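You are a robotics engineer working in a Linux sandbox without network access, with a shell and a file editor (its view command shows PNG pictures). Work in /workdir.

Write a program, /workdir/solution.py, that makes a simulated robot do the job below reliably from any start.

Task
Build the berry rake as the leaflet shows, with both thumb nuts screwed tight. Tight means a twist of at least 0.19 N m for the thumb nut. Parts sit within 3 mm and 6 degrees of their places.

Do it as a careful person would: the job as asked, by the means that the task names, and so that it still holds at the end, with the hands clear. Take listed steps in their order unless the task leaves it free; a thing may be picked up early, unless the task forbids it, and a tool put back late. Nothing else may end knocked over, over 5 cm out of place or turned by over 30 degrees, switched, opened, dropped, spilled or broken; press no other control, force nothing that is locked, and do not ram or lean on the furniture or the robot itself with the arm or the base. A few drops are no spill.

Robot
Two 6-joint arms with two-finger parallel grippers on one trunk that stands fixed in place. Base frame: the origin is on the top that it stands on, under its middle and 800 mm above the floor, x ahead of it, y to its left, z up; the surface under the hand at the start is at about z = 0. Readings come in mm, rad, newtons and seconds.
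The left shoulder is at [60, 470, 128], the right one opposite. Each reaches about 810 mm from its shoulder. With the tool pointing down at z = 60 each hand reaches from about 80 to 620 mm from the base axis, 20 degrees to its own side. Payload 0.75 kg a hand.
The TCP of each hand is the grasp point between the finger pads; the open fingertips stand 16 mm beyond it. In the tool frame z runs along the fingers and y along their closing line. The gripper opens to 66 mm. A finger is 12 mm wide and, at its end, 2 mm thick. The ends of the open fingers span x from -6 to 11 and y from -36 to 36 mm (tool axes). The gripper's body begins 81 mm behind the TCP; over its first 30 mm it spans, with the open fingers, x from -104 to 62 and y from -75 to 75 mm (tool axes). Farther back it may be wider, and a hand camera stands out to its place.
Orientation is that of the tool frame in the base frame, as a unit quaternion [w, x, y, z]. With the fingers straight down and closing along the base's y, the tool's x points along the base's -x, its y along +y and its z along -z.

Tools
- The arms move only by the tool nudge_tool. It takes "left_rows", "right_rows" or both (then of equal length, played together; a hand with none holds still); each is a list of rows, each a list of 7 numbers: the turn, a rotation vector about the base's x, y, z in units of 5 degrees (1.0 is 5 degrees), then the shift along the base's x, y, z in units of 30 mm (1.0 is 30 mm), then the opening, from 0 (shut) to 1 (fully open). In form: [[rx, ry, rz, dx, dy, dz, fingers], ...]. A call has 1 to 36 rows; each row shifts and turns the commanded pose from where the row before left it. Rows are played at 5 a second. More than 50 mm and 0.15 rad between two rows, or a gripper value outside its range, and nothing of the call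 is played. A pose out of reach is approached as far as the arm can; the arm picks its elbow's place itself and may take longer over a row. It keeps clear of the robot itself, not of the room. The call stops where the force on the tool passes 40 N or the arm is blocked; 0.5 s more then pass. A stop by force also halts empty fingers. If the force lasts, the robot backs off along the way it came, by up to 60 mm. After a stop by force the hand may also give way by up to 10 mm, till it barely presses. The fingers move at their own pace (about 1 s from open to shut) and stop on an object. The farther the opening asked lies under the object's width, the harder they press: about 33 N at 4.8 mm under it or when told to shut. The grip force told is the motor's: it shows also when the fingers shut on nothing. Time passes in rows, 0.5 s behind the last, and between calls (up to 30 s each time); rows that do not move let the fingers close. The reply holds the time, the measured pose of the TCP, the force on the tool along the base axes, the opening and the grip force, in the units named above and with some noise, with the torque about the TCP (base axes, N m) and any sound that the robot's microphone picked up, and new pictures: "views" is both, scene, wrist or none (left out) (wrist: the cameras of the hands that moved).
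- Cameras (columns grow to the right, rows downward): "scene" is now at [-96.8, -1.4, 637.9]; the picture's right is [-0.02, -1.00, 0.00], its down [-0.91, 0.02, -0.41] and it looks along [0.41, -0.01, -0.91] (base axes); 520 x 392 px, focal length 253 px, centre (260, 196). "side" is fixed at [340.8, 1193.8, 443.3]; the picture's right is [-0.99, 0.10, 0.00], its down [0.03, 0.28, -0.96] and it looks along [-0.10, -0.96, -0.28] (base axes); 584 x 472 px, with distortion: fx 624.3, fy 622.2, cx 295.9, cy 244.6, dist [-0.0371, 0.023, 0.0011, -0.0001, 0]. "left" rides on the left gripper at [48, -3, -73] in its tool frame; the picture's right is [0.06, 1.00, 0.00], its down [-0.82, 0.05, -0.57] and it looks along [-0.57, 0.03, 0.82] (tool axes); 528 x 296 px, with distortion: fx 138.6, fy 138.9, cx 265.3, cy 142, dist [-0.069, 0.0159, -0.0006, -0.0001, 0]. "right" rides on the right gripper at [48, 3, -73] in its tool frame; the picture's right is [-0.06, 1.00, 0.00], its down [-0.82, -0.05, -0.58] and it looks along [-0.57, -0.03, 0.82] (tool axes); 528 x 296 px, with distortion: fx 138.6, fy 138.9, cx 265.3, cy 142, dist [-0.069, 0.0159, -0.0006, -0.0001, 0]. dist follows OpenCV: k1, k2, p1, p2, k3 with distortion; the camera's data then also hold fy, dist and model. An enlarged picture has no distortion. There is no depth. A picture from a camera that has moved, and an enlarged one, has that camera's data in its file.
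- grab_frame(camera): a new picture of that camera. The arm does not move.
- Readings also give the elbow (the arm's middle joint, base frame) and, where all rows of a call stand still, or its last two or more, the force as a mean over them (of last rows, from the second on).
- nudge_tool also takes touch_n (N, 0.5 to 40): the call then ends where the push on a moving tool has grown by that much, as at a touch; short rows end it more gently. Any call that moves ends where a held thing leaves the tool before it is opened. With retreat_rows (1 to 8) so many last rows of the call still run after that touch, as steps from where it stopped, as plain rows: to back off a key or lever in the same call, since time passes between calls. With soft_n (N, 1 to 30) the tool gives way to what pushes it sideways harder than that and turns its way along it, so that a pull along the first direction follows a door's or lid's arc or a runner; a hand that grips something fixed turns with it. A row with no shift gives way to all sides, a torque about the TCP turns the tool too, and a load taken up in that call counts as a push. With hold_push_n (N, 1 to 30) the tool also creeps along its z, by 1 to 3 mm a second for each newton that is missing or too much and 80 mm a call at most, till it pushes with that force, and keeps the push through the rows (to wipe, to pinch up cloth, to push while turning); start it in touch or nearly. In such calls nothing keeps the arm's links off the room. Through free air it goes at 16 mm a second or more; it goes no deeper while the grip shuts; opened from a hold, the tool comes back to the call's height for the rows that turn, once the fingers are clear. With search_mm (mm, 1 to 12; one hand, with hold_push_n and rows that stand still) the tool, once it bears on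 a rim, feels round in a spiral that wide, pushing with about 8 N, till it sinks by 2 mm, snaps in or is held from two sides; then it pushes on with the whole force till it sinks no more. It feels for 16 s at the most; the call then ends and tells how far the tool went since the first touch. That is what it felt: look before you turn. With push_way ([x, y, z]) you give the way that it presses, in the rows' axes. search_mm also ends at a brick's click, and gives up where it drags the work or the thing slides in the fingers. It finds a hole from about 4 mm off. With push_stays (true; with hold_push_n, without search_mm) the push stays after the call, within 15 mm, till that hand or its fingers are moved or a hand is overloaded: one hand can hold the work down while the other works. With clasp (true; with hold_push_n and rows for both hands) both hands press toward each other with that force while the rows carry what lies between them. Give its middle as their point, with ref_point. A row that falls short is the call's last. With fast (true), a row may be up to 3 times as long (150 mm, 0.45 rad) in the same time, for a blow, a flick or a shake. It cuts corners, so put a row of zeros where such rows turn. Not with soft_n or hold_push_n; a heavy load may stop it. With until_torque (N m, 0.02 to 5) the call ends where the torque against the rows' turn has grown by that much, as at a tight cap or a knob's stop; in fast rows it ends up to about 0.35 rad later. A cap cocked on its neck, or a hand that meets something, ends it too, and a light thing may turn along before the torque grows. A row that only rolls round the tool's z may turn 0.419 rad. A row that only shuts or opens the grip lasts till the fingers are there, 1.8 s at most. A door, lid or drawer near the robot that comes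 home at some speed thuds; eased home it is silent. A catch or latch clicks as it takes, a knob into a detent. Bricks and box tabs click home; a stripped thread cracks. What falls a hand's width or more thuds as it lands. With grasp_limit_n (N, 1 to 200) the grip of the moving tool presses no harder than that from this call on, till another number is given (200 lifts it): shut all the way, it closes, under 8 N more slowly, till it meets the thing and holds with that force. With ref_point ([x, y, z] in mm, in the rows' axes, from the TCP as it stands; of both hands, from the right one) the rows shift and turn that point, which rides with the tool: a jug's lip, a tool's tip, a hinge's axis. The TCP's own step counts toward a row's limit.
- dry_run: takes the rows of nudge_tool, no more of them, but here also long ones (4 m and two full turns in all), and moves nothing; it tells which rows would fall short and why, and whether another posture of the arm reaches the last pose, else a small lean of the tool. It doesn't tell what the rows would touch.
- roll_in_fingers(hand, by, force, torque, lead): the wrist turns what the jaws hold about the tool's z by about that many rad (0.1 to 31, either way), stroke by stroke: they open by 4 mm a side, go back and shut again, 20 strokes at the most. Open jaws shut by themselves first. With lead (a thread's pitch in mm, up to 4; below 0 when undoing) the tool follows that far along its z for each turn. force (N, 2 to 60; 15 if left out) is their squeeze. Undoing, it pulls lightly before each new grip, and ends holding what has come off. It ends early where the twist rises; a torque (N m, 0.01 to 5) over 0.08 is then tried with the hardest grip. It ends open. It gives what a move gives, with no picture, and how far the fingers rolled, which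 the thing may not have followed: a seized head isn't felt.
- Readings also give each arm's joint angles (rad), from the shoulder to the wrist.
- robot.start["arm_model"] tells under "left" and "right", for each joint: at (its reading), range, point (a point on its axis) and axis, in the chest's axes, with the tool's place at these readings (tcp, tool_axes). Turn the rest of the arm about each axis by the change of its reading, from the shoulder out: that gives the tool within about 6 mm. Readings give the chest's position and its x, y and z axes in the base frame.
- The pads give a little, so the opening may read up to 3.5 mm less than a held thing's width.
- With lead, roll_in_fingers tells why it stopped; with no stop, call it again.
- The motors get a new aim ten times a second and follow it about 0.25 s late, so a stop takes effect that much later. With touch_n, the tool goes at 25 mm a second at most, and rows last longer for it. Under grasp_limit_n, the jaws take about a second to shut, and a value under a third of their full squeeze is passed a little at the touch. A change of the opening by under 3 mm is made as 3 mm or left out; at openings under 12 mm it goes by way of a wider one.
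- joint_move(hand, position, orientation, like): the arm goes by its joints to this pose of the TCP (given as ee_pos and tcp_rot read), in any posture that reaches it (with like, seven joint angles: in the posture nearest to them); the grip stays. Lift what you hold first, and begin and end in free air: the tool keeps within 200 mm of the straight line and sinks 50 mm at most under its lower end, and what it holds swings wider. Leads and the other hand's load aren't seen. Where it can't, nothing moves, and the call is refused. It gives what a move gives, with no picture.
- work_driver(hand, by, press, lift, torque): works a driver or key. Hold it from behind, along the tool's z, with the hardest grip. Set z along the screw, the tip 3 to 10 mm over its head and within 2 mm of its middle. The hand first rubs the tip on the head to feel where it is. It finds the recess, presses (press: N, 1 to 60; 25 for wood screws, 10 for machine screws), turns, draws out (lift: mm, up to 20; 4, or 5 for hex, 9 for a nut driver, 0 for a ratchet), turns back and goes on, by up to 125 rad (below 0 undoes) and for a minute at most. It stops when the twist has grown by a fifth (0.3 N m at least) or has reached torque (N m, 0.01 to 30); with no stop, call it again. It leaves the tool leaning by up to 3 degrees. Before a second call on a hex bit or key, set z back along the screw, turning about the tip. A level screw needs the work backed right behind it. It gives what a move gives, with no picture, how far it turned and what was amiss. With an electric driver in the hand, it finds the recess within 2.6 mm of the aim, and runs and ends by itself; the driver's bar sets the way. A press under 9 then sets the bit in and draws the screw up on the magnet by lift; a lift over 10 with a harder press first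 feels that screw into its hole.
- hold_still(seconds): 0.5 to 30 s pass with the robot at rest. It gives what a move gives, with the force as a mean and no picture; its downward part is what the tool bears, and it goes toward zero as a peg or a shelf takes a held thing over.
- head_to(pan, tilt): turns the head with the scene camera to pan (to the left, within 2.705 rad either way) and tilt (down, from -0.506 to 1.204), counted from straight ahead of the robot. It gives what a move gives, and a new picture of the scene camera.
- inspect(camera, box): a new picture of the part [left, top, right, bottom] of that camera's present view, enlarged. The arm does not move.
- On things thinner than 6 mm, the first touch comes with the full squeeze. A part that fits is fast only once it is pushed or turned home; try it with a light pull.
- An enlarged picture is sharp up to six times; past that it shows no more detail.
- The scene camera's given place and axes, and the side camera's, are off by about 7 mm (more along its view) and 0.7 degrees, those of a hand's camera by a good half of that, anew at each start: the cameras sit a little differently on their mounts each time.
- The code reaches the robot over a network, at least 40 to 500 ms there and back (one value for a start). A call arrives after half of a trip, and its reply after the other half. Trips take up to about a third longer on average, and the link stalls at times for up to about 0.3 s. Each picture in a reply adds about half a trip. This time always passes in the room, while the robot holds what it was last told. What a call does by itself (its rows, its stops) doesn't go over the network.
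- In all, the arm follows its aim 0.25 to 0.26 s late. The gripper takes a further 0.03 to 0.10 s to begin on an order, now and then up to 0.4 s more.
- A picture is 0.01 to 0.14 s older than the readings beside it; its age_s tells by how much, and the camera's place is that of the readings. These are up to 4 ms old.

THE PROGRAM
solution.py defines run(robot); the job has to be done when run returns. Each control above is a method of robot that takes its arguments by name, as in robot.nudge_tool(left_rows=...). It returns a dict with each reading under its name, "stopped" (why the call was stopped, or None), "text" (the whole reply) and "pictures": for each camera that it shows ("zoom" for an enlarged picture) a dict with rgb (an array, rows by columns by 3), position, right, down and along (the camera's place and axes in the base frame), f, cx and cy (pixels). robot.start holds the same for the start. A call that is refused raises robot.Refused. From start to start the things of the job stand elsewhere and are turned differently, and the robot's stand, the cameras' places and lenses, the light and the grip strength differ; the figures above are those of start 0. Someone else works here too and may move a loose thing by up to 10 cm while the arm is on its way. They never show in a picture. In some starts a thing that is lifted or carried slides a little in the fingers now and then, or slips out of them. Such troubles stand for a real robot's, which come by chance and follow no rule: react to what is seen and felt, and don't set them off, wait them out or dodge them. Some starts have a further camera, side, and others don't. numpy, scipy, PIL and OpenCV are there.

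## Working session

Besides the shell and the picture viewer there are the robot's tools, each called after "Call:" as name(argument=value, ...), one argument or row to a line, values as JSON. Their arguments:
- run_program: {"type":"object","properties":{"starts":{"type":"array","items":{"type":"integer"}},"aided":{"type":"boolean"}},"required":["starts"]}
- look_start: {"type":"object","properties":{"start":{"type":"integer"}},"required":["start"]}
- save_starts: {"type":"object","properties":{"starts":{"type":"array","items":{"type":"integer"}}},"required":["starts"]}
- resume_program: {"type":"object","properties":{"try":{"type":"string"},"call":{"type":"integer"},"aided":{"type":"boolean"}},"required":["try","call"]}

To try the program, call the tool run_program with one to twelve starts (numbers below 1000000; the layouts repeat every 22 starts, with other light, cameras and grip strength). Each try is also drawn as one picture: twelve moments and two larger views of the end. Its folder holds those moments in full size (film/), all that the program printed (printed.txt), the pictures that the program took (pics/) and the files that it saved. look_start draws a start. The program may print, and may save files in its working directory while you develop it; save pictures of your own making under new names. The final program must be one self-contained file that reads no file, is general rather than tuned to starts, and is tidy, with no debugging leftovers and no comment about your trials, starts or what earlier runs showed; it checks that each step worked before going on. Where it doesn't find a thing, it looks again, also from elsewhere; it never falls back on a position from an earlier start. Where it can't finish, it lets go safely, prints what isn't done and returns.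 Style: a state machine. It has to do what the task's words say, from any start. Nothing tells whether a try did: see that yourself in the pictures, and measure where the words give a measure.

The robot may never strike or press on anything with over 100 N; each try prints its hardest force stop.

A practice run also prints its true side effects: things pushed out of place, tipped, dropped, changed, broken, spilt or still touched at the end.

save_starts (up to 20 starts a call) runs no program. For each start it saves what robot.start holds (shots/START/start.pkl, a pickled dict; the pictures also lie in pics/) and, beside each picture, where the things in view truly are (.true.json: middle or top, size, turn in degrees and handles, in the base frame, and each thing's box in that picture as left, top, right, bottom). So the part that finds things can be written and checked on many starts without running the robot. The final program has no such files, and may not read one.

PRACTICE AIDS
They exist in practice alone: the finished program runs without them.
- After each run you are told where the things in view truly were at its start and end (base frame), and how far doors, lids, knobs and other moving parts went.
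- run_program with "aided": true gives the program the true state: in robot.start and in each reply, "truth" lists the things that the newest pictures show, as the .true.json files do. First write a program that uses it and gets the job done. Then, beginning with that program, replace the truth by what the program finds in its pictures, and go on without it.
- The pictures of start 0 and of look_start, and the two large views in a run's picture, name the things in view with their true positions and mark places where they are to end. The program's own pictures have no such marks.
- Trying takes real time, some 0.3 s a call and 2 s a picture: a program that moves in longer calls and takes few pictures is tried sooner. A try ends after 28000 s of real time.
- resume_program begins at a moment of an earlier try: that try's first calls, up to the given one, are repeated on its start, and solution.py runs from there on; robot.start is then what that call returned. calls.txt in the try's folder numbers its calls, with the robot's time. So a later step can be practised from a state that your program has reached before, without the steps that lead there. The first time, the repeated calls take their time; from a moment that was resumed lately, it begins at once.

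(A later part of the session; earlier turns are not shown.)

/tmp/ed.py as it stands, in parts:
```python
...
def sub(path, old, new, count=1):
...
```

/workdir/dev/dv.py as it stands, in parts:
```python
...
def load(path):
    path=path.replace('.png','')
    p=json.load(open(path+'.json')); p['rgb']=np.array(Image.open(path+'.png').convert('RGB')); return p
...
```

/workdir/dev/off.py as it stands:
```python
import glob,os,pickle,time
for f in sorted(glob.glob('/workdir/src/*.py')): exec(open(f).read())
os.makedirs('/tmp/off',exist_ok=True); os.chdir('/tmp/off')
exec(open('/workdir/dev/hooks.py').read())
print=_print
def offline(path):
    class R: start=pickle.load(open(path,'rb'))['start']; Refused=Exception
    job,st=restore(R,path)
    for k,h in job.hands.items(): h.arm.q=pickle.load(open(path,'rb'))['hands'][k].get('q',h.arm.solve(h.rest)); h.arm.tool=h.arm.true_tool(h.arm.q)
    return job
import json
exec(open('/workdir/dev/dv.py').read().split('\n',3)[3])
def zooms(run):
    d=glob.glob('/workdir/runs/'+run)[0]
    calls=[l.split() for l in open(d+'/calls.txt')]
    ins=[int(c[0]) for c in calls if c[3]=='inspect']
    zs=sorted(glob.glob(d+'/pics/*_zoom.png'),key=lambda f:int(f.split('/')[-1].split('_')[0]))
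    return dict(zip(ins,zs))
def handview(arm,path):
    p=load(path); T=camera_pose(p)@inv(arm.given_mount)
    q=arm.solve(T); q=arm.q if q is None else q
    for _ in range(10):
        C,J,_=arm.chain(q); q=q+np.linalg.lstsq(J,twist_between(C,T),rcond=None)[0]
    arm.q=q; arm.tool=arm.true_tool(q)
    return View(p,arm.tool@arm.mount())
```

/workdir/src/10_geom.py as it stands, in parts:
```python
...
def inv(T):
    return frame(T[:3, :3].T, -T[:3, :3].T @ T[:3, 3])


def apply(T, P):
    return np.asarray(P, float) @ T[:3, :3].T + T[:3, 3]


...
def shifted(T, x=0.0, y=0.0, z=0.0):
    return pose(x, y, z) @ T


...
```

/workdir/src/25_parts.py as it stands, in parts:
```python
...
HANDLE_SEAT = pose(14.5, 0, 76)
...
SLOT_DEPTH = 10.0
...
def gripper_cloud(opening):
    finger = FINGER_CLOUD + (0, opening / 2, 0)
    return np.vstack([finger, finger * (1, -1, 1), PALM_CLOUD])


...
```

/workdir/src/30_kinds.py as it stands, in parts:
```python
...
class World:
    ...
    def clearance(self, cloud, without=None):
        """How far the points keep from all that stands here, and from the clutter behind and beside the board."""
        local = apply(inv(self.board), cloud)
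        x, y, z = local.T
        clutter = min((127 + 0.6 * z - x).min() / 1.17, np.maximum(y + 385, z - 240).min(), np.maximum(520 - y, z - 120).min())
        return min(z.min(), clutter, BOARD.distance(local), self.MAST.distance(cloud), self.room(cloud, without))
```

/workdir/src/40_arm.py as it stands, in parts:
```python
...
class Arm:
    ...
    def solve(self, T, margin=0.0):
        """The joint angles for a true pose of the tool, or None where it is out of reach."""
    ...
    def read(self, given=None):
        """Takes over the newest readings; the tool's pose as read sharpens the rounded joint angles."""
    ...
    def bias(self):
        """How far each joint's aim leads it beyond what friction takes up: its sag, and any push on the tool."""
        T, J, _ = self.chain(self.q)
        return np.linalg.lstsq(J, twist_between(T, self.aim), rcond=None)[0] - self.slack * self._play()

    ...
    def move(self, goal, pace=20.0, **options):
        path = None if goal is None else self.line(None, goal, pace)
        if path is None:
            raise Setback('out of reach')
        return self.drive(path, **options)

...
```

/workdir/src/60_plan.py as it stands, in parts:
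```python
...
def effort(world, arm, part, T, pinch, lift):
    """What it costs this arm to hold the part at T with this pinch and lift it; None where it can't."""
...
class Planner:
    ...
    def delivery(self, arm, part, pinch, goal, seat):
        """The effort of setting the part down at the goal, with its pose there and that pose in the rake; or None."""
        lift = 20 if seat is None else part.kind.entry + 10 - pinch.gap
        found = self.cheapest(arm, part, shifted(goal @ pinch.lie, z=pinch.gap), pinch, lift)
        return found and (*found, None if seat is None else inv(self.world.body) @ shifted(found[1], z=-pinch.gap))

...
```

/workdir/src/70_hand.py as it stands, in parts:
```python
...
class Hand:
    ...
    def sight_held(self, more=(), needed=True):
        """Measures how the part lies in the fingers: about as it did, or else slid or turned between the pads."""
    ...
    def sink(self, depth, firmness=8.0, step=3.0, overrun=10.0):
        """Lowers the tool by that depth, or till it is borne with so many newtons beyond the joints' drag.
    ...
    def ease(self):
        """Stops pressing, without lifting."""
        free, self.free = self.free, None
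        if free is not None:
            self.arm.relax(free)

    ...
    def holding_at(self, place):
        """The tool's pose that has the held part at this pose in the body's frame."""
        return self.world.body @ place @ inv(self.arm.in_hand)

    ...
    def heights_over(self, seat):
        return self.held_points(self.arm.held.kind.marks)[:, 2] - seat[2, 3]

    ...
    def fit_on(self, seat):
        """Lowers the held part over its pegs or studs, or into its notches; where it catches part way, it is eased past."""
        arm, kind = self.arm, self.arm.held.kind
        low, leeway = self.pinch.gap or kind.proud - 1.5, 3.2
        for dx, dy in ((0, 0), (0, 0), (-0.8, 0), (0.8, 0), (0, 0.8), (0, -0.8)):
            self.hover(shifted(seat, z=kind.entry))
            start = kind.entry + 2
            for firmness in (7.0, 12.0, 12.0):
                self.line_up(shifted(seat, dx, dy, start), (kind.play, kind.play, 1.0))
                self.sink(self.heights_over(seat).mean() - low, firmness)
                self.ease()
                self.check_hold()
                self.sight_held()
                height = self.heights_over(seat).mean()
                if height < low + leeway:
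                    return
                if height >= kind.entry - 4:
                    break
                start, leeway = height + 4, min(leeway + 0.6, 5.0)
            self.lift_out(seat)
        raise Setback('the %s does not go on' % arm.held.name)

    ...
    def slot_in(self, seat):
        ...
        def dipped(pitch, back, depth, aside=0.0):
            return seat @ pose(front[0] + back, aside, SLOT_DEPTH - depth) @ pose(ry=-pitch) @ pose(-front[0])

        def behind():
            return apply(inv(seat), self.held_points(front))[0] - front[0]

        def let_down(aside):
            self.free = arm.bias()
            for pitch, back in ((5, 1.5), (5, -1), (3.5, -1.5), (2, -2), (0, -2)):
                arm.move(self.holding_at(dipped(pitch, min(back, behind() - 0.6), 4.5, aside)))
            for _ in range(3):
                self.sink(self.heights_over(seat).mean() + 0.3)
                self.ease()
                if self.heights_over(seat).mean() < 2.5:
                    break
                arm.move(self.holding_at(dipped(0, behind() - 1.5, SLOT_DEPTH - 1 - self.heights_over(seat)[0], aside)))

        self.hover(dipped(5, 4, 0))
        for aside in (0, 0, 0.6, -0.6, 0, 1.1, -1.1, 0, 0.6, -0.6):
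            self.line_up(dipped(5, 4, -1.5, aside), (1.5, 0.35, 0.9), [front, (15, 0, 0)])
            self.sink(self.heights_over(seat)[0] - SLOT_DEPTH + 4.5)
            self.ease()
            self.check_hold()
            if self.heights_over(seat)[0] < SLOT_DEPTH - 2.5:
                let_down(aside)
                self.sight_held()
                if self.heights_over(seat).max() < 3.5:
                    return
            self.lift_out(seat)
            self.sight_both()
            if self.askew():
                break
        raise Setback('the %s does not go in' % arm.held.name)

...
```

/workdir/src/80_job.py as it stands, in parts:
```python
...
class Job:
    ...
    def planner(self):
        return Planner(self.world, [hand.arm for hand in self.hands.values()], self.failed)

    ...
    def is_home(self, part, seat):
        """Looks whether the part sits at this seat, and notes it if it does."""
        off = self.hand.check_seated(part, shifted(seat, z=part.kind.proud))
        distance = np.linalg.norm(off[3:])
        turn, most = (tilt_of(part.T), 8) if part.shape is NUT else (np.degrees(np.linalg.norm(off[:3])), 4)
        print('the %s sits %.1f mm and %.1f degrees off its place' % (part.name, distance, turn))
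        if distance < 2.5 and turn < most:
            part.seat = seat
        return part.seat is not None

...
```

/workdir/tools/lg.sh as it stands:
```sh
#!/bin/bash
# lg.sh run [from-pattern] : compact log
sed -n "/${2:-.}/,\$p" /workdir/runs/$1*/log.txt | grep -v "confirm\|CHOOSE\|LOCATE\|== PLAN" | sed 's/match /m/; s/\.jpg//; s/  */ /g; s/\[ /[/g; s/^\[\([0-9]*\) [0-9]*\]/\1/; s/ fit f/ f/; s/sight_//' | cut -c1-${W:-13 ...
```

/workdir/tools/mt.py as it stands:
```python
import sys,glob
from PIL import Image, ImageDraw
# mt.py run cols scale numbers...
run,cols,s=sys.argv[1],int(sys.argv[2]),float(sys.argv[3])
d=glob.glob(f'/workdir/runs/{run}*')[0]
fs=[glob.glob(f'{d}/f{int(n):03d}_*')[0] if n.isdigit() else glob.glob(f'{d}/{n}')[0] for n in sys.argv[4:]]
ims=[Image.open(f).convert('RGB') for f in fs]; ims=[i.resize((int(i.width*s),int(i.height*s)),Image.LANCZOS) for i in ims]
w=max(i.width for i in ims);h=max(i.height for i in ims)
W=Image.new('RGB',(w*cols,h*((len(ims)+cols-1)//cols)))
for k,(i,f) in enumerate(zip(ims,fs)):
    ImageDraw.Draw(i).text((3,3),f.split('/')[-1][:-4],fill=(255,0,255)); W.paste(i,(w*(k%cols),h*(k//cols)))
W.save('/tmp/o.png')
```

View /tmp/o.png

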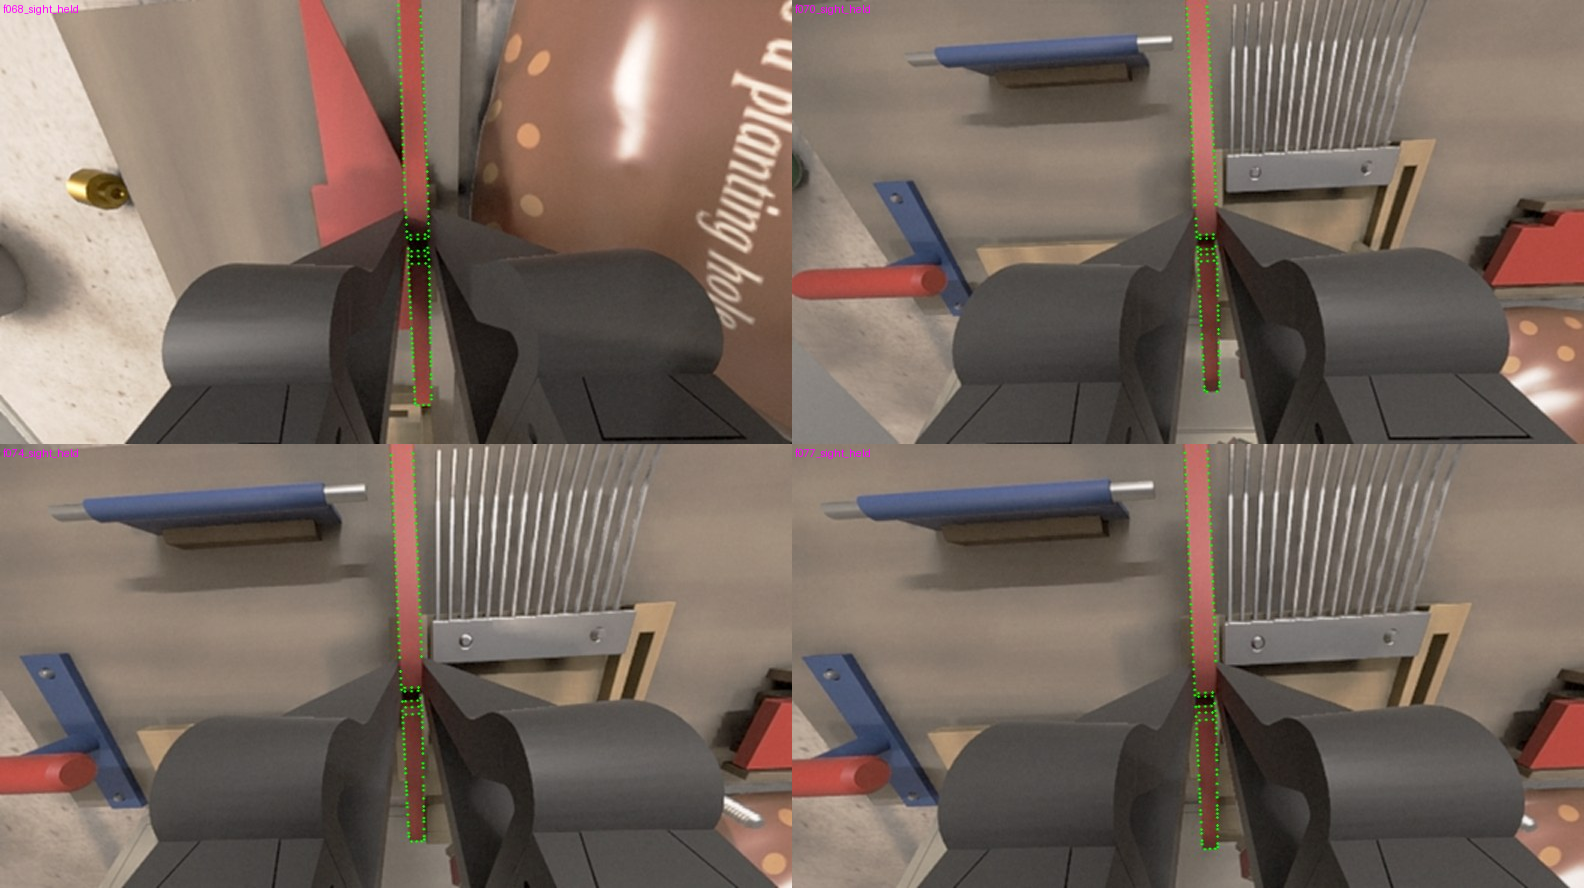

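```bash
cd /workdir && W=110 tools/lg.sh 033_start75 "^\[596" | head -84; for r in runs/031*; do echo -n "$(basename $r): "; awk '/== PICK/{s=($0~/side/)} s&&/heights/{printf "%s ", substr($0,index($0,"heights")+8)} s&&/VERIFY/{printf "| "}' $r/log.txt; echo; done
```

```text
596 f125_rake m0.51 n 988 [-0.15 0.28 -0.14 0.17 0.24 0.14]
596 body [327.7 -198.9 13.1] yaw -1.6 tilt 0.0
596 PRINT fit: the near side does not go in
596 == RECOVER 
601 f126_near m0.63 n 920 [-0.09 -0.02 0.15 0.09 -0.02 -0.41]
601 body [327.8 -198.9 13. ] yaw -1.5 tilt 0.0
602 f127_held m0.75 n 124 [0.08 0.56 -0.04 -0.67 -0.02 0.78]
602 == REGRIP 
605 sink 3.0>3.8 [0.5 0.6] F [1. 1. 3.]
606 sink 3.0>2.7 [0.5 0.1] F [6. 8. 1.]
607 sink 3.0>2.6 [-0.4 0.1] F [1. 1. 3.]
608 sink 3.0>3.4 [0.3 0.3] F [1. 2. 4.]
609 sink 3.0>2.9 [0.2 -0. ] F [0. 2. 2.]
610 sink 3.0>2.2 [-0. -0.2] F [1. 2. 2.]
611 sink 3.0>2.2 [-0.4 -0.1] F [3. 3. 6.]
612 sink 3.0>0.5 [-0.7 0.1] F [1. 1. 6.]
613 sink 3.0>4.6 [-0.5 0.5] F [1. 2. 6.]
614 sink 3.0>1.9 [0. 0.2] F [0. 3. 6.]
615 sink 3.0>3.1 [-0.2 -0.5] F [-0. 3. 5.]
616 sink 3.0>3.4 [-0.1 -0.5] F [3. 3. 8.]
617 sink 3.0>0.1 [-0.1 -0.2] F [-7. -8. 7.]
618 sink 3.0>0.5 [0. 0.3] F [1. 1. 15.]
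619 sink 3.0>0.0 [0. 0.4] F [1. -0. 17.]
620 sink 3.0>0.2 [0.1 0.4] F [-0. -3. 20.]
621 relax ease push [0.8 -1.1 -10.8] moved [-0. 0.1 0. ] F [4. 4. 6.]
623 f128_held m0.60 n 132 [-0.03 -5.94 0.1 0.78 0.01 -0.93]
623 wide held 0.74 [-0.06 -5.2 -0.09 -0.33 0.01 -0.35]
623 f129_held m0.74 n 142 [0. -0.04 -0. 0. 0. -0.05]
623 PRINT slid near side [-0. -11. -0. -1. 0. 1.]
623 == FIT 
628 f130_held m0.69 n 238 [-0.01 -2.29 -0.02 -0.33 -0.02 0.47]
629 f131_rake m0.49 n 996 [-0.39 0.3 -0.09 0.26 0.24 0.25]
629 f132_rake m0.49 n 993 [-0.37 0.32 0. 0.22 0.26 0.24]
629 body [327.7 -198.9 13. ] yaw -1.5 tilt 0.0
634 f133_held m0.68 n 236 [0.13 0.02 -0.01 -0.07 -0.01 0.21]
635 f134_rake m0.58 n 811 [-0.31 0.6 0.1 0.47 0.21 0.26]
635 body [327.9 -198.9 13. ] yaw -1.5 tilt 0.0
637 settle True 2 [[-0.4, -0.3, -0.2], [-0.4, -0.3, -0.3]]
638 sink 3.0>0.8 [1.3 0.9] F [2. 0. 2.]
639 sink 3.0>2.8 [0. 0.3] F [1. 0. 3.]
640 sink 2.5>2.6 [-0.1 -0.1] F [1. -0. 2.]
641 relax ease push [0. 0. 0.] moved [-0.5 -0.2 -0.1] F [-0. 0. 0.]
642 let_down -0.5>0.5 [1.3 -0.3] F [6. 4. -1.]
643 let_down -1.0>-1.3 [0.8 0. ] F [6. 4. -0.]
644 let_down 0.6>0.1 [-3.3 -0.6] F [-6. -2. 1.]
645 let_down 0.8>0.2 [-0.2 -0.8] F [-6. -4. -0.]
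646 let_down 1.1>0.8 [0.4 -0.2] F [-6. -4. 1.]
647 sink 3.0>0.1 [0.5 0.6] F [-0. -1. 13.]
648 relax ease push [0.5 1.7 -3.1] moved [0.3 0. 0.1] F [-0. -0. 3.]
649 let_down -1.0>-0.0 [0.2 -0.2] F [7. 4. -0.]
650 sink 3.0>-0.1 [-0.2 0. ] F [3. 1. 11.]
651 sink 3.0>0.3 [0.6 0.4] F [3. -0. 16.]
652 relax ease push [-0.5 -0.5 -5.3] moved [-0.1 -0.5 0. ] F [-2. -1. -1.]
653 let_down -0.9>-0.0 [0.1 -0.4] F [-2. -1. -3.]
654 sink 3.0>0.1 [0.6 0.4] F [3. 1. 8.]
655 sink 3.0>0.1 [0.5 0.7] F [4. 1. 14.]
656 relax ease push [-1. -0.8 -4.9] moved [-0.6 -0.4 0.3] F [-4. -1. -2.]
657 let_down -1.0>0.1 [1.1 -0.2] F [4. 2. -1.]
658 f135_held m0.68 n 135 [0.09 1.79 0.2 0.05 0.02 0.5 ]
658 heights [6.7 4.1]
661 f136_held m0.67 n 229 [-0.01 0.19 0.08 -0.14 0.01 0.2 ]
662 f137_rake m0.58 n 712 [-0.23 0.54 -0.24 -0.14 0.05 0.01]
662 body [327.6 -199.1 13. ] yaw -1.7 tilt 0.0
664 settle True 2 [[-0.7, -0.2, 0.9], [-0.7, -0.2, 0.8]]
665 sink 3.0>2.2 [1.1 0.6] F [1. 0. 3.]
666 sink 3.0>2.8 [0.1 -0.1] F [1. -0. 3.]
667 sink 2.2>2.3 [-0.1 -0.2] F [1. 1. 2.]
668 relax ease push [0. 0. 0.] moved [0.5 -0. -0.1] F [4. 2. 0.]
669 let_down -0.6>-0.4 [0.3 -0.2] F [6. 4. 0.]
670 let_down -0.3>-0.5 [0.8 -0.5] F [7. 3. 1.]
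671 let_down 0.6>0.0 [-1.5 -0.4] F [-4. -3. 1.]
672 let_down 0.9>1.0 [0.9 -0.5] F [-2. -3. 0.]
673 let_down 0.4>0.7 [0.1 -1. ] F [-3. -3. 0.]
674 sink 3.0>0.7 [0.7 0.8] F [1. -2. 8.]
675 sink 3.0>4.5 [1. 0.9] F [1. 0. 3.]
676 relax ease push [0. 0. 0.] moved [-0.9 -0.3 0.2] F [2. 0. -0.]
677 f138_held m0.70 n 140 [-0.04 -0.24 -0.61 -0.12 -0.05 0.44]
677 heights [0.7 0.5]
678 grip 20.0 -> 19.9 force 0
679 == VERIFY 
681 f139_rake m0.52 n 893 [0.01 0.45 -1.31 -3.62 -0.39 -0.04]
681 body [323.8 -199.6 13. ] yaw -3.0 tilt 0.0
681 f140_part m0.70 n 139 [0.08 0.39 0.49 0.23 -0.21 -0.36]
681 off near side [0.06 0.39 0.49 0.24 -0.2 -0.37] []
031_start73: [0.4 2.7] | [1.1 2.6] | 
031_start74: [-0.4 -0.5] | [-0.3 -0.9] | 
031_start75: [ 0.2 -0.5] | [-0.7 -1.3] | 
031_start76: [-0.7 -1.3] | [-0.9  0.5] | 
031_start77: [-1.2 -0.9] | [-1.4 -1.4] | 
031_start78: [-0.5 -0.4] | [-1.3 -1.4] | 
031_start79: [-0.7 -0.7] | [ 0.2 -0.1] | 
031_start80: [-0.9 -0.7] | [ 0.2 -0.3] | [0.4 0.2] | 
031_start81: [-0.  -0.4] | [-1.2  1.2] | [-0.8  0. ] | 
031_start82: [1.9 3.1] | [0.1 0.7] | 
031_start83: [10.3  1. ] [-0.2  0.3] | [-0.3  1.1] | 
031_start84: [-1.1 -1.1] | [0.5 0.4] | 
```

```bash
cd /workdir && W=110 tools/lg.sh 033_start80 "^\[225" | grep -v "relax\|_rake\|settle" | head -96
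```

```text
225 == PICK near side left cost 0.0 lean 0 yaw -88 ->[297.5 9.88 23. ] tilt 1
228 f075_part m0.79 n 128 [0.48 0.39 -0.06 -0.12 0.7 1.49]
231 f076_part m0.76 n 128 [0. 0.06 0. 0.06 0.03 -0.17]
236 grip 0.0 -> 6.9 force 33
238 f077_held m0.70 n 121 [-0.33 -0.06 0.07 0.2 -0.64 -0.33]
238 == FIT 
243 f078_held m0.62 n 227 [-0.07 -7.16 0.22 2.08 0.08 -2.5 ]
243 wide held 0.66 [0.05 -4.37 -0.05 0.53 0. -0.35]
243 f079_held m0.66 n 236 [0.03 -0.01 0.02 0.01 0. -0.01]
243 PRINT slid near side [-0. -12. -0. -3. 0. 3.]
244 body [330. -55.7 13.2] yaw -0.4 tilt 0.0
249 f082_held m0.66 n 245 [-0.05 -5.79 0.05 -0.59 0.01 0.15]
249 wide held 0.70 [0. -4.21 -0.08 -0.27 -0.02 1.25]
249 f083_held m0.70 n 255 [0.02 0. 0.01 -0.01 -0. 0.03]
249 PRINT slid near side [-0. -10. 0. 1. -0. -1.]
250 body [330. -55.9 13.1] yaw -0.5 tilt 0.0
257 sink 3.0>2.6 [-0.7 -0.7] F [2. -2. 3.]
258 sink 2.9>5.3 [-1. -0.3] F [2. -4. 1.]
260 let_down -2.7>-1.1 [1.8 0.5] F [10. -13. 0.]
261 let_down -1.6>-1.7 [2.1 0.3] F [8. -10. -0.]
262 let_down 0.4>-2.6 [-2.8 1. ] F [-9. 12. -2.]
263 let_down 3.4>0.5 [0. 0.8] F [-7. 12. 1.]
264 let_down 3.4>0.5 [-0. 0.2] F [-8. 12. 3.]
265 sink 3.0>0.1 [0.4 -0.2] F [-0. 3. 9.]
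266 sink 3.0>0.3 [0.7 -0.4] F [5. -4. 15.]
268 let_down -1.0>-0.4 [1.6 1.6] F [-3. 4. 0.]
269 sink 3.0>0.3 [0.4 -0.4] F [-0. -0. 1.]
270 sink 3.0>-0.1 [0.6 -0.6] F [3. -4. 6.]
271 sink 3.0>0.1 [0.4 -0.6] F [-1. 4. 6.]
272 sink 3.0>0.1 [0.4 -0.6] F [7. -8. 12.]
274 let_down -0.9>-0.9 [0.9 0.9] F [-8. 12. -2.]
275 sink 3.0>2.9 [0.5 -1.6] F [-2. 3. 1.]
276 sink 3.0>0.3 [0.2 -1.1] F [7. -11. 3.]
277 sink 3.0>-0.1 [0.1 -0.7] F [9. -12. 3.]
278 sink 3.0>0.1 [-0.1 -0.6] F [-4. 5. 4.]
279 sink 3.0>0.1 [-0.3 -0.1] F [-1. 3. 6.]
281 let_down -1.0>-0.1 [0.6 1.4] F [-7. 10. -3.]
282 f085_held m0.69 n 147 [-0.04 0.25 0.04 0.03 -0. 0.27]
282 heights [8.9 8.5]
285 f086_held m0.66 n 250 [-0.15 -0.57 -0.06 0.13 0.01 -0.89]
286 body [328.9 -55.6 13. ] yaw -0.0 tilt 0.0
286 PRINT fit: the near side does not go in
286 == RECOVER 
291 f088_near m0.55 n 935 [-0.01 -0.06 0.09 -0.53 -0.08 0.13]
291 body [328.4 -55.7 13. ] yaw 0.0 tilt 0.0
292 f089_held m0.53 n 146 [-0.1 1.94 0.19 -0.92 -0.11 0.39]
292 wide held 0.75 [-0.1 6.67 0.27 0.27 0.07 -1.38]
292 f090_held m0.75 n 138 [-0.02 -0. -0.01 0.06 0.01 -0.06]
292 PRINT slid near side [0. 9. -0. 1. -0. 1.]
292 == REGRIP 
295 sink 3.0>2.9 [0.3 0.5] F [0. -1. 3.]
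296 sink 3.0>2.8 [0.7 0.8] F [1. -0. 3.]
297 sink 3.0>4.0 [0.8 0.5] F [1. -2. 2.]
298 sink 3.0>1.5 [0.2 0.8] F [0. -1. 2.]
299 sink 3.0>2.8 [-0.3 -0.6] F [1. -1. 2.]
300 sink 3.0>3.6 [-0.6 -0.6] F [-1. 1. 1.]
301 sink 3.0>1.2 [-0.2 -0.9] F [1. -2. 3.]
302 sink 3.0>1.5 [0.5 -0.5] F [3. -7. 10.]
303 sink 3.0>0.0 [0.6 -0.7] F [4. -5. 12.]
304 sink 3.0>0.1 [0.6 -0.8] F [3. -5. 14.]
305 sink 3.0>0.1 [0.4 -0.1] F [-1. 1. 12.]
308 f091_held m0.61 n 135 [0.08 2.7 -0.47 -0.13 -0.04 -1.84]
308 wide held 0.69 [0.01 3.59 0.07 1.46 0.05 -2.08]
308 f092_held m0.69 n 124 [-0. -0.01 -0. 0.21 0.01 -0.17]
308 PRINT slid near side [-0. 6. 0. -1. 0. 4.]
308 == FIT 
313 f093_held m0.66 n 222 [-0.05 -0.75 -0.02 0.25 0.05 -0.89]
314 body [328.7 -55.6 13.1] yaw -0.0 tilt 0.0
318 f096_held m0.66 n 220 [0.04 -0.01 -0.07 -0.2 -0.08 0.16]
319 body [328.8 -55.7 13.1] yaw -0.0 tilt 0.1
326 sink 3.0>0.6 [1.2 -0.5] F [0. 1. 2.]
327 sink 3.0>4.3 [-0.5 0.1] F [1. -4. 2.]
331 f099_held m0.66 n 220 [-0.04 0.03 0.01 -0.07 0. 0.11]
332 body [328.8 -55.6 13.2] yaw -0.0 tilt 0.1
337 sink 3.0>1.5 [0.7 -0.8] F [-0. 0. 1.]
338 sink 3.0>2.1 [0.4 0.4] F [-2. 2. 1.]
339 sink 2.5>0.4 [0.9 -0.2] F [1. -0. 3.]
340 sink 2.1>2.3 [0.8 0.8] F [2. -2. 3.]
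342 let_down -0.3>0.2 [2.8 0.4] F [6. -10. -0.]
343 let_down -0.6>0.2 [2. 1.3] F [8. -12. -0.]
344 let_down -0.5>-2.3 [-3.2 0.6] F [-6. 12. -1.]
345 let_down 2.0>0.4 [0.2 -0. ] F [-6. 12. 1.]
346 let_down 2.0>0.3 [0.1 0.1] F [-6. 11. 2.]
347 sink 3.0>0.2 [0.3 -0.6] F [3. -4. 13.]
349 let_down -1.0>-1.3 [1.2 1.7] F [-5. 12. -2.]
350 sink 3.0>1.5 [0.4 -1. ] F [5. -8. 9.]
351 sink 3.0>-0.0 [0.2 -0.5] F [0. 1. 3.]
352 sink 3.0>-0.0 [0.1 -0.5] F [5. -7. 13.]
354 let_down -0.9>-1.5 [0.2 1.9] F [-6. 11. -2.]
355 sink 3.0>1.5 [-0.2 -0.6] F [-2. 5. 4.]
356 sink 3.0>-0.0 [-0.1 -1.3] F [4. -6. 12.]
358 let_down -1.0>-0.4 [1.2 0.3] F [-4. 7. -3.]
359 f102_held m0.70 n 130 [0.07 -0.18 -0.16 -0.28 0.05 0.42]
359 heights [9.7 10.3]
362 f103_held m0.67 n 221 [0.05 -0.14 0.3 -0.18 -0.03 0.02]
363 body [326.7 -55.3 13.2] yaw 0.6 tilt 0.0
```

```bash
cd /workdir && W=120 tools/lg.sh 033_start81 "^\[704" | grep -v "_rake" | head -60
```

```text
704 == PICK handle right cost 0.4 lean 0 yaw 86 ->[342.37 -53.59 89. ] tilt 6
707 f166_part m0.69 n 254 [0.07 -0.04 0.07 -0.58 0.31 -0.33]
709 f167_part m0.63 n 251 [-0.03 -0.03 0.16 -0.05 0.2 0. ]
713 grip 0.0 -> 20.8 force 32
715 f168_held m0.70 n 209 [0.16 -0.07 0.07 -0.15 -0.13 -0.22]
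715 == FIT 
720 f169_held m0.63 n 441 [-4.79 -0.41 0.15 0.04 -0.09 -1.49]
720 PRINT slid handle [5. -0. -0. -0. -0. 1.]
721 body [328. -53.6 12.9] yaw 0.6 tilt 0.0
724 f172_held m0.61 n 204 [-0.06 -0.22 -0.02 0.02 0.02 -0.33]
725 settle True 1 [[-0.2, -0.5, 0.2], [-0.4, -0.5, 0.5]]
726 sink 3.0>1.4 [1.1 0.8] F [1. -1. 1.]
727 sink 3.0>4.7 [0.2 0.4] F [8. 9. 2.]
728 sink 3.0>3.5 [0.2 -0.1] F [8. 10. 1.]
729 sink 3.0>2.4 [0. -0.4] F [8. 10. 2.]
730 sink 3.0>3.0 [-0. -0.1] F [8. 10. 2.]
731 sink 3.0>4.2 [-0.5 0.1] F [4. 4. 1.]
732 sink 3.0>2.1 [-0.3 -0. ] F [5. 4. 4.]
733 sink 3.0>1.5 [-0.6 1. ] F [1. 2. 2.]
734 sink 3.0>0.4 [-0.7 1.2] F [6. 8. 9.]
735 relax ease push [0.2 -1.5 -4.1] moved [0. -0.1 0.1] F [4. 4. 1.]
736 f173_held m0.54 n 193 [-2.41 0.23 0.29 -0.03 -0.05 0.61]
736 heights [-0.1 3.5]
737 grip 29.8 -> 29.7 force 0
738 == VERIFY 
740 body [328.8 -53.7 12.8] yaw 0.8 tilt 0.2
740 f175_part m0.60 n 248 [-2.09 0.33 -0.01 -1.07 0.2 2.2 ]
740 off handle [-2.08 0.36 -0.01 -1.04 0.3 2.2 ] []
740 PRINT the handle sits 2.5 mm and 2.1 degrees off its place
```

```bash
cd /workdir && for k in comb gate top handle nut; do echo "$k"; for r in runs/031* runs/027*; do awk -v k="== PICK.*$k" '/== PICK/{s=($0~k)} s&&/heights/{printf "%s", substr($0,index($0,"heights")+8)} s&&/sits/{printf "%s/%s ", $(NF-7), $(NF-4); s=0}' $r/log.txt | sed 's/  */ /g; s/\[ /[/g'; done; echo; done
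```

```text
comb
[4.1 3.9][4.2 3.5][4.1 3.1][0.9 1.1]2.0/1.1 [0.2 0.5]0.9/0.4 [0.5 0.9]1.1/0.4 [18.5 17.6][0.8 0. ]1.4/1.0 [0.4 0.9]1.7/1.1 [1.3 1.9]2.0/1.0 [0.8 0.5]0.9/0.9 [0.6 0.6]0.7/0.4 [1.3 1.5]1.0/0.8 [0.2 0.3]0.9/0.5 [0.1 -0.4]0.8/1.1 [0.9 0.2]1.7/1.1 1.8/1.1 1.3/0.7 1.4/0.4 0.8/0.3 1.0/0.6 0.5/0.5 1.3/0.5 0.5/0.4 1.2/1.1 1.6/0.9 
gate
[-0.3 -1. ]1.3/0.5 [-0.3 0.4]2.0/0.5 [0.2 -0.8]0.5/0.2 [-0.2 0.1]1.1/0.3 [-1. -0.4]0.9/0.3 [-0.8 -0.2]1.2/0.7 [-0.2 -0.5]0.8/0.3 [-0. -0.3]0.3/0.3 [1.8 -0.1]1.1/0.3 [13.3 0.4][9.7 0.5][1.8 0.2]4.3/2.9 [-0.5 -0.6]1.0/0.3 [-0.4 1.2]0.5/0.5 [-0.2 -0.9]1.1/0.4 1.1/0.4 0.9/0.4 0.6/0.3 0.7/1.2 1.3/0.4 0.9/0.3 0.3/0.4 1.1/0.3 0.8/0.3 0.5/0.3 
top
[3.7 3.8]1.2/0.3 [2.7 4. ]0.2/0.4 [5. 5.]0.5/0.4 [5. 4.7]1.2/0.2 [14.1 13.9][6.9 7. ]0.8/0.3 [4.8 4.7]0.9/0.1 [5.6 5.4]0.4/0.5 [1.6 5.1]0.6/0.4 [15.4 15.6][6.1 6.5]1.0/0.3 [5.8 5.7]0.8/0.4 [31.9 31.8][13.5 13.4][3.7 3.9]0.5/0.4 [5.2 5.4]0.8/0.6 0.3/0.4 0.6/0.3 0.7/0.1 0.9/0.3 0.5/0.4 0.8/0.2 0.7/0.2 0.2/0.4 0.7/0.3 0.3/0.3 
handle
[0. -0.1]1.2/0.3 [-0.1 -0.2]1.7/0.2 [-0. -0.3]1.2/0.6 [0.1 0.1]0.6/0.2 [-0.5 -0.3]0.9/0.9 [-0.5 -0.2]1.1/0.2 [3.9 3.9][3.7 3.6][-0.3 -0.6]0.6/0.1 [-0.1 0. ]0.8/0.5 [-0.3 -0.3]0.7/0.5 [22. 21.9][0.2 0.2]0.8/0.4 [-0.3 -0.4]0.8/0.2 [-0.2 -0.3]1.2/0.6 1.5/0.2 0.6/0.7 0.7/0.5 0.5/0.1 0.6/0.4 1.3/0.4 1.5/0.4 1.1/0.4 0.4/0.2 0.3/0.2 
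nut
[5.4]0.9/0.2 [6.]1.0/0.2 [5.4]0.8/0.3 [6.1]1.1/0.2 [5.7]1.1/0.1 [5.9]1.0/0.2 [5.6]0.9/0.1 [5.7]0.9/0.2 [5.7]1.0/0.2 [5.8]0.8/0.1 [5.8]0.9/0.5 [5.7]0.9/0.3 [5.2]0.5/0.2 [5.6]0.8/0.1 [5.7]0.6/0.1 [5.7]0.8/0.3 [5.5]0.7/0.4 [5.5]0.7/0.4 [5.7]1.0/0.1 [5.8]0.9/0.1 [5.5]0.9/0.1 [5.6]0.6/0.3 [5.8]0.9/0.3 [6.]1.1/0.3 0.8/0.3 0.7/0.0 0.6/0.2 0.9/0.1 0.7/0.2 0.8/0.1 0.9/0.2 1.5/0.1 0.6/0.1 0.8/0.2 0.9/0.0 1.0/0.3 1.2/0.1 0.6/0.4 0.8/0.3 0.6/0.2 0.7/0.1 0.8/0.2 1.0/0.7 
```

```bash
cd /workdir && cat /tmp/ed.py && cp /tmp/ed.py tools/ed.py && python3 - <<'E'
import sys; sys.path.insert(0,'/workdir/tools')
from ed import sub
p='src/70_hand.py'
sub(p,"""        low, leeway = self.pinch.gap or kind.proud - 1.5, 3.2
""","""        low, leeway = self.pinch.gap or kind.proud - 1.5, 3.6
""")
sub(p,"""                height = self.heights_over(seat).mean()
                if height < low + leeway:""","""                height = self.heights_over(seat).max()
                if height < low + leeway:""")
sub(p,"min(leeway + 0.6, 5.0)","min(leeway + 0.4, 4.8)")
sub(p,"""        def let_down(aside):
            self.free = arm.bias()
            for pitch, back in ((5, 1.5), (5, -1), (3.5, -1.5), (2, -2), (0, -2)):
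                arm.move(self.holding_at(dipped(pitch, min(back, behind() - 0.6), 4.5, aside)))
            for _ in range(3):
                self.sink(self.heights_over(seat).mean() + 0.3)
                self.ease()
                if self.heights_over(seat).mean() < 2.5:
                    break
                arm.move(self.holding_at(dipped(0, behind() - 1.5, SLOT_DEPTH - 1 - self.heights_over(seat)[0], aside)))
""","""        def let_down(aside):
            \"\"\"True once both corners are down; one that stays up is drawn toward the middle of the slot.\"\"\"
            self.free = arm.bias()
            for pitch, back, depth in ((5, 1.5, 5), (5, -1, 5.3), (3.5, -1.5, 5.6), (2, -2, 5.8), (0, -2, 6)):
                arm.move(self.holding_at(dipped(pitch, min(back, behind() - 0.6), depth, aside)))
            for _ in range(4):
                heights = self.heights_over(seat)
                self.sink(max(heights[0], heights.mean()) + 0.3)
                self.ease()
                self.sight_held()
                front_up, rear_up = self.heights_over(seat)
                if max(front_up, rear_up) < 3.5:
                    return True
                if min(front_up, rear_up) > SLOT_DEPTH - 1.5:
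                    break
                way = (self.world.body @ seat)[:3, 0] * (-2.0 if rear_up > front_up + 1 else 2.5)
                arm.move(shifted(arm.tool, *way))
            return False
""")
sub(p,"""            if self.heights_over(seat)[0] < SLOT_DEPTH - 2.5:
                let_down(aside)
                self.sight_held()
                if self.heights_over(seat).max() < 3.5:
                    return
""","""            if self.heights_over(seat)[0] < SLOT_DEPTH - 2.5 and let_down(aside):
                return
""")
sub('src/80_job.py',"""        if distance < 2.5 and turn < most:
""","""        highest = apply(inv(self.world.body @ seat) @ part.T, part.kind.marks)[:, 2].max() - part.kind.proud
        if distance < 2.5 and turn < most and highest < 3.2:
""")
E
grep -n "identify\|PRINT" runs/033_start80/log.txt | tail -18 | cut -c1-150; ls runs/033_start80/state_8*; python3 - <<'E'
exec(open('/workdir/dev/off.py').read())
job=offline('/workdir/runs/033_start80/state_840.pkl'); w=job.world; part=w.parts['handle']
print(inv(w.board)@part.T)
pl=job.planner()
for p in part.kind.pinches:
    for a in pl.arms[:1]:
        tool=part.T@p.tool
        f=gripper_cloud(30)
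        print(p.cost, tool[:3,2], a.solve(tool) is not None, round(w.clearance(apply(tool,f),part),1), effort(w,a,part,part.T,p,25), pl.delivery(a,part,p,w.body@HANDLE_SEAT,HANDLE_SEAT) is not None)
E
```

```text
import re,glob
def sub(path, old, new, count=1):
    if old not in open(path).read() and '/src/' in path:
        c=[f for f in glob.glob('/workdir/src/*.py') if old in open(f).read()]
        assert len(c)==1,(path,old,c); path=c[0]
    s=open(path).read()
    assert s.count(old)>=1, (path, old)
    assert count!=1 or s.count(old)==1, ('many', path, old)
    open(path,'w').write(s.replace(old,new))
571:[820 1048]   identify f191_identify.jpg handle match 0.52 n 293 [ 362.8  -387.66   36.63] yaw -90 tilt 66
574:[827 1063]   identify f192_identify.jpg handle match 0.68 n 250 [ 361.85 -387.43   36.3 ] yaw -91 tilt 66
576:[827 1063] PRINT plan: no grip serves for the handle
585:[840 1084]   identify f195_identify.jpg handle match 0.69 n 247 [ 361.76 -387.62   36.45] yaw -91 tilt 66
587:[840 1084] PRINT plan: no grip serves for the handle
595:[853 1104]   identify f198_identify.jpg handle match 0.69 n 251 [ 361.86 -387.5    36.29] yaw -91 tilt 66
597:[853 1104] PRINT plan: no grip serves for the handle
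606:[866 1125]   identify f201_identify.jpg handle match 0.68 n 251 [ 361.86 -387.63   36.3 ] yaw -91 tilt 66
608:[866 1125] PRINT plan: no grip serves for the handle
616:[879 1144]   identify f204_identify.jpg handle match 0.69 n 250 [ 361.86 -387.63   36.33] yaw -91 tilt 66
618:[879 1144] PRINT plan: no grip serves for the handle
627:[892 1165]   identify f207_identify.jpg handle match 0.68 n 252 [ 361.86 -387.55   36.38] yaw -91 tilt 66
629:[892 1165] PRINT plan: no grip serves for the handle
637:[905 1185]   identify f210_identify.jpg handle match 0.69 n 251 [ 361.81 -387.53   36.37] yaw -91 tilt 66
639:[905 1185] PRINT plan: no grip serves for the handle
648:[918 1206]   identify f213_identify.jpg handle match 0.68 n 251 [ 361.71 -387.44   36.39] yaw -91 tilt 66
650:[918 1206] PRINT plan: no grip serves for the handle
652:[922 1220] PRINT not done: handle, right nut, left nut
runs/033_start80/state_80.pkl
runs/033_start80/state_810.pkl
runs/033_start80/state_815.pkl
runs/033_start80/state_827.pkl
runs/033_start80/state_832.pkl
runs/033_start80/state_840.pkl
runs/033_start80/state_845.pkl
runs/033_start80/state_853.pkl
runs/033_start80/state_858.pkl
runs/033_start80/state_866.pkl
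runs/033_start80/state_871.pkl
runs/033_start80/state_879.pkl
runs/033_start80/state_884.pkl
runs/033_start80/state_892.pkl
runs/033_start80/state_897.pkl
[[  -0.      1.      0.01   67.45]
 [  -0.41    0.01   -0.91 -305.33]
 [  -0.91   -0.01    0.41   24.52]
 [   0.      0.      0.      1.  ]]
0.0 [-0.01  0.91 -0.41] True -148.1 None True
1.5 [-0.01  0.77 -0.63] True -153.0 None True
1.5 [-0.    0.99 -0.16] True -192.0 None True
3.0 [-0.01  0.58 -0.81] True -137.7 None True
3.0 [-0.   1.   0.1] True -195.3 None True
4.2 [-0.01  0.4  -0.92] True -119.2 None True
4.2 [-0.    0.95  0.3 ] True -194.5 None True
0.0 [-0.01  0.91 -0.41] True -140.1 None True
1.5 [-0.    0.99 -0.16] True -187.0 None True
1.5 [-0.01  0.77 -0.63] True -108.3 None True
3.0 [-0.   1.   0.1] True -195.8 None True
3.0 [-0.01  0.58 -0.81] True -76.6 None True
4.2 [-0.    0.95  0.3 ] True -196.0 None True
4.2 [-0.01  0.4  -0.92] True -62.3 None True
```

```bash
cd /workdir && ls shots/0 shots/0/pics | head -20; python3 - <<'E'
import json,glob
for s in (0,1,2,5,9,14):
    f=glob.glob(f'/workdir/shots/{s}/**/*scene*.true.json',recursive=True)[0]
    t=json.load(open(f)); t=t if isinstance(t,list) else t['things']
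    b=[x for x in t if 'board' in x['name'] and 'top' not in x['name']][0]
    print(s,b.get('centre') or b.get('top'))
    for x in t:
        if not any(k in x['name'] for k in ('rake','comb','side','gate','top board','handle','nut','parts')): 
            c=x.get('centre') or x.get('top'); print('   ',x['name'],[round(c[0]-298),round(c[1]-(b.get('centre') or b.get('top'))[1]),c[2]],x.get('size'),x.get('yaw'))
E
python3 tools/mt.py 033_start80 2 1.0 191 192 1 2
```

```text
shots/0:
pics
start.pkl

shots/0/pics:
000_left.json
000_left.png
000_left.true.json
000_right.json
000_right.png
000_right.true.json
000_scene.json
000_scene.png
000_scene.true.json
000_side.json
000_side.png
000_side.true.json
0 [298.0, -55.0, 15.0]
    pouch top [221, 398, 127.0] None None
    mycorrhizae pouch [161, 433, 54.0] [152.0, 52.0, 100.0] -121.0
    worm castings sack [345, 284, 106.0] [431.0, 413.0, 211.0] -125.0
    small spray bottle [-28, -430, 112.0] [99.0, 52.0, 225.0] 110.0
    sack top [406, 260, 332.0] None NoneTraceback (most recent call last):
  File "<stdin>", line 5, in <module>
IndexError: list index out of range
```

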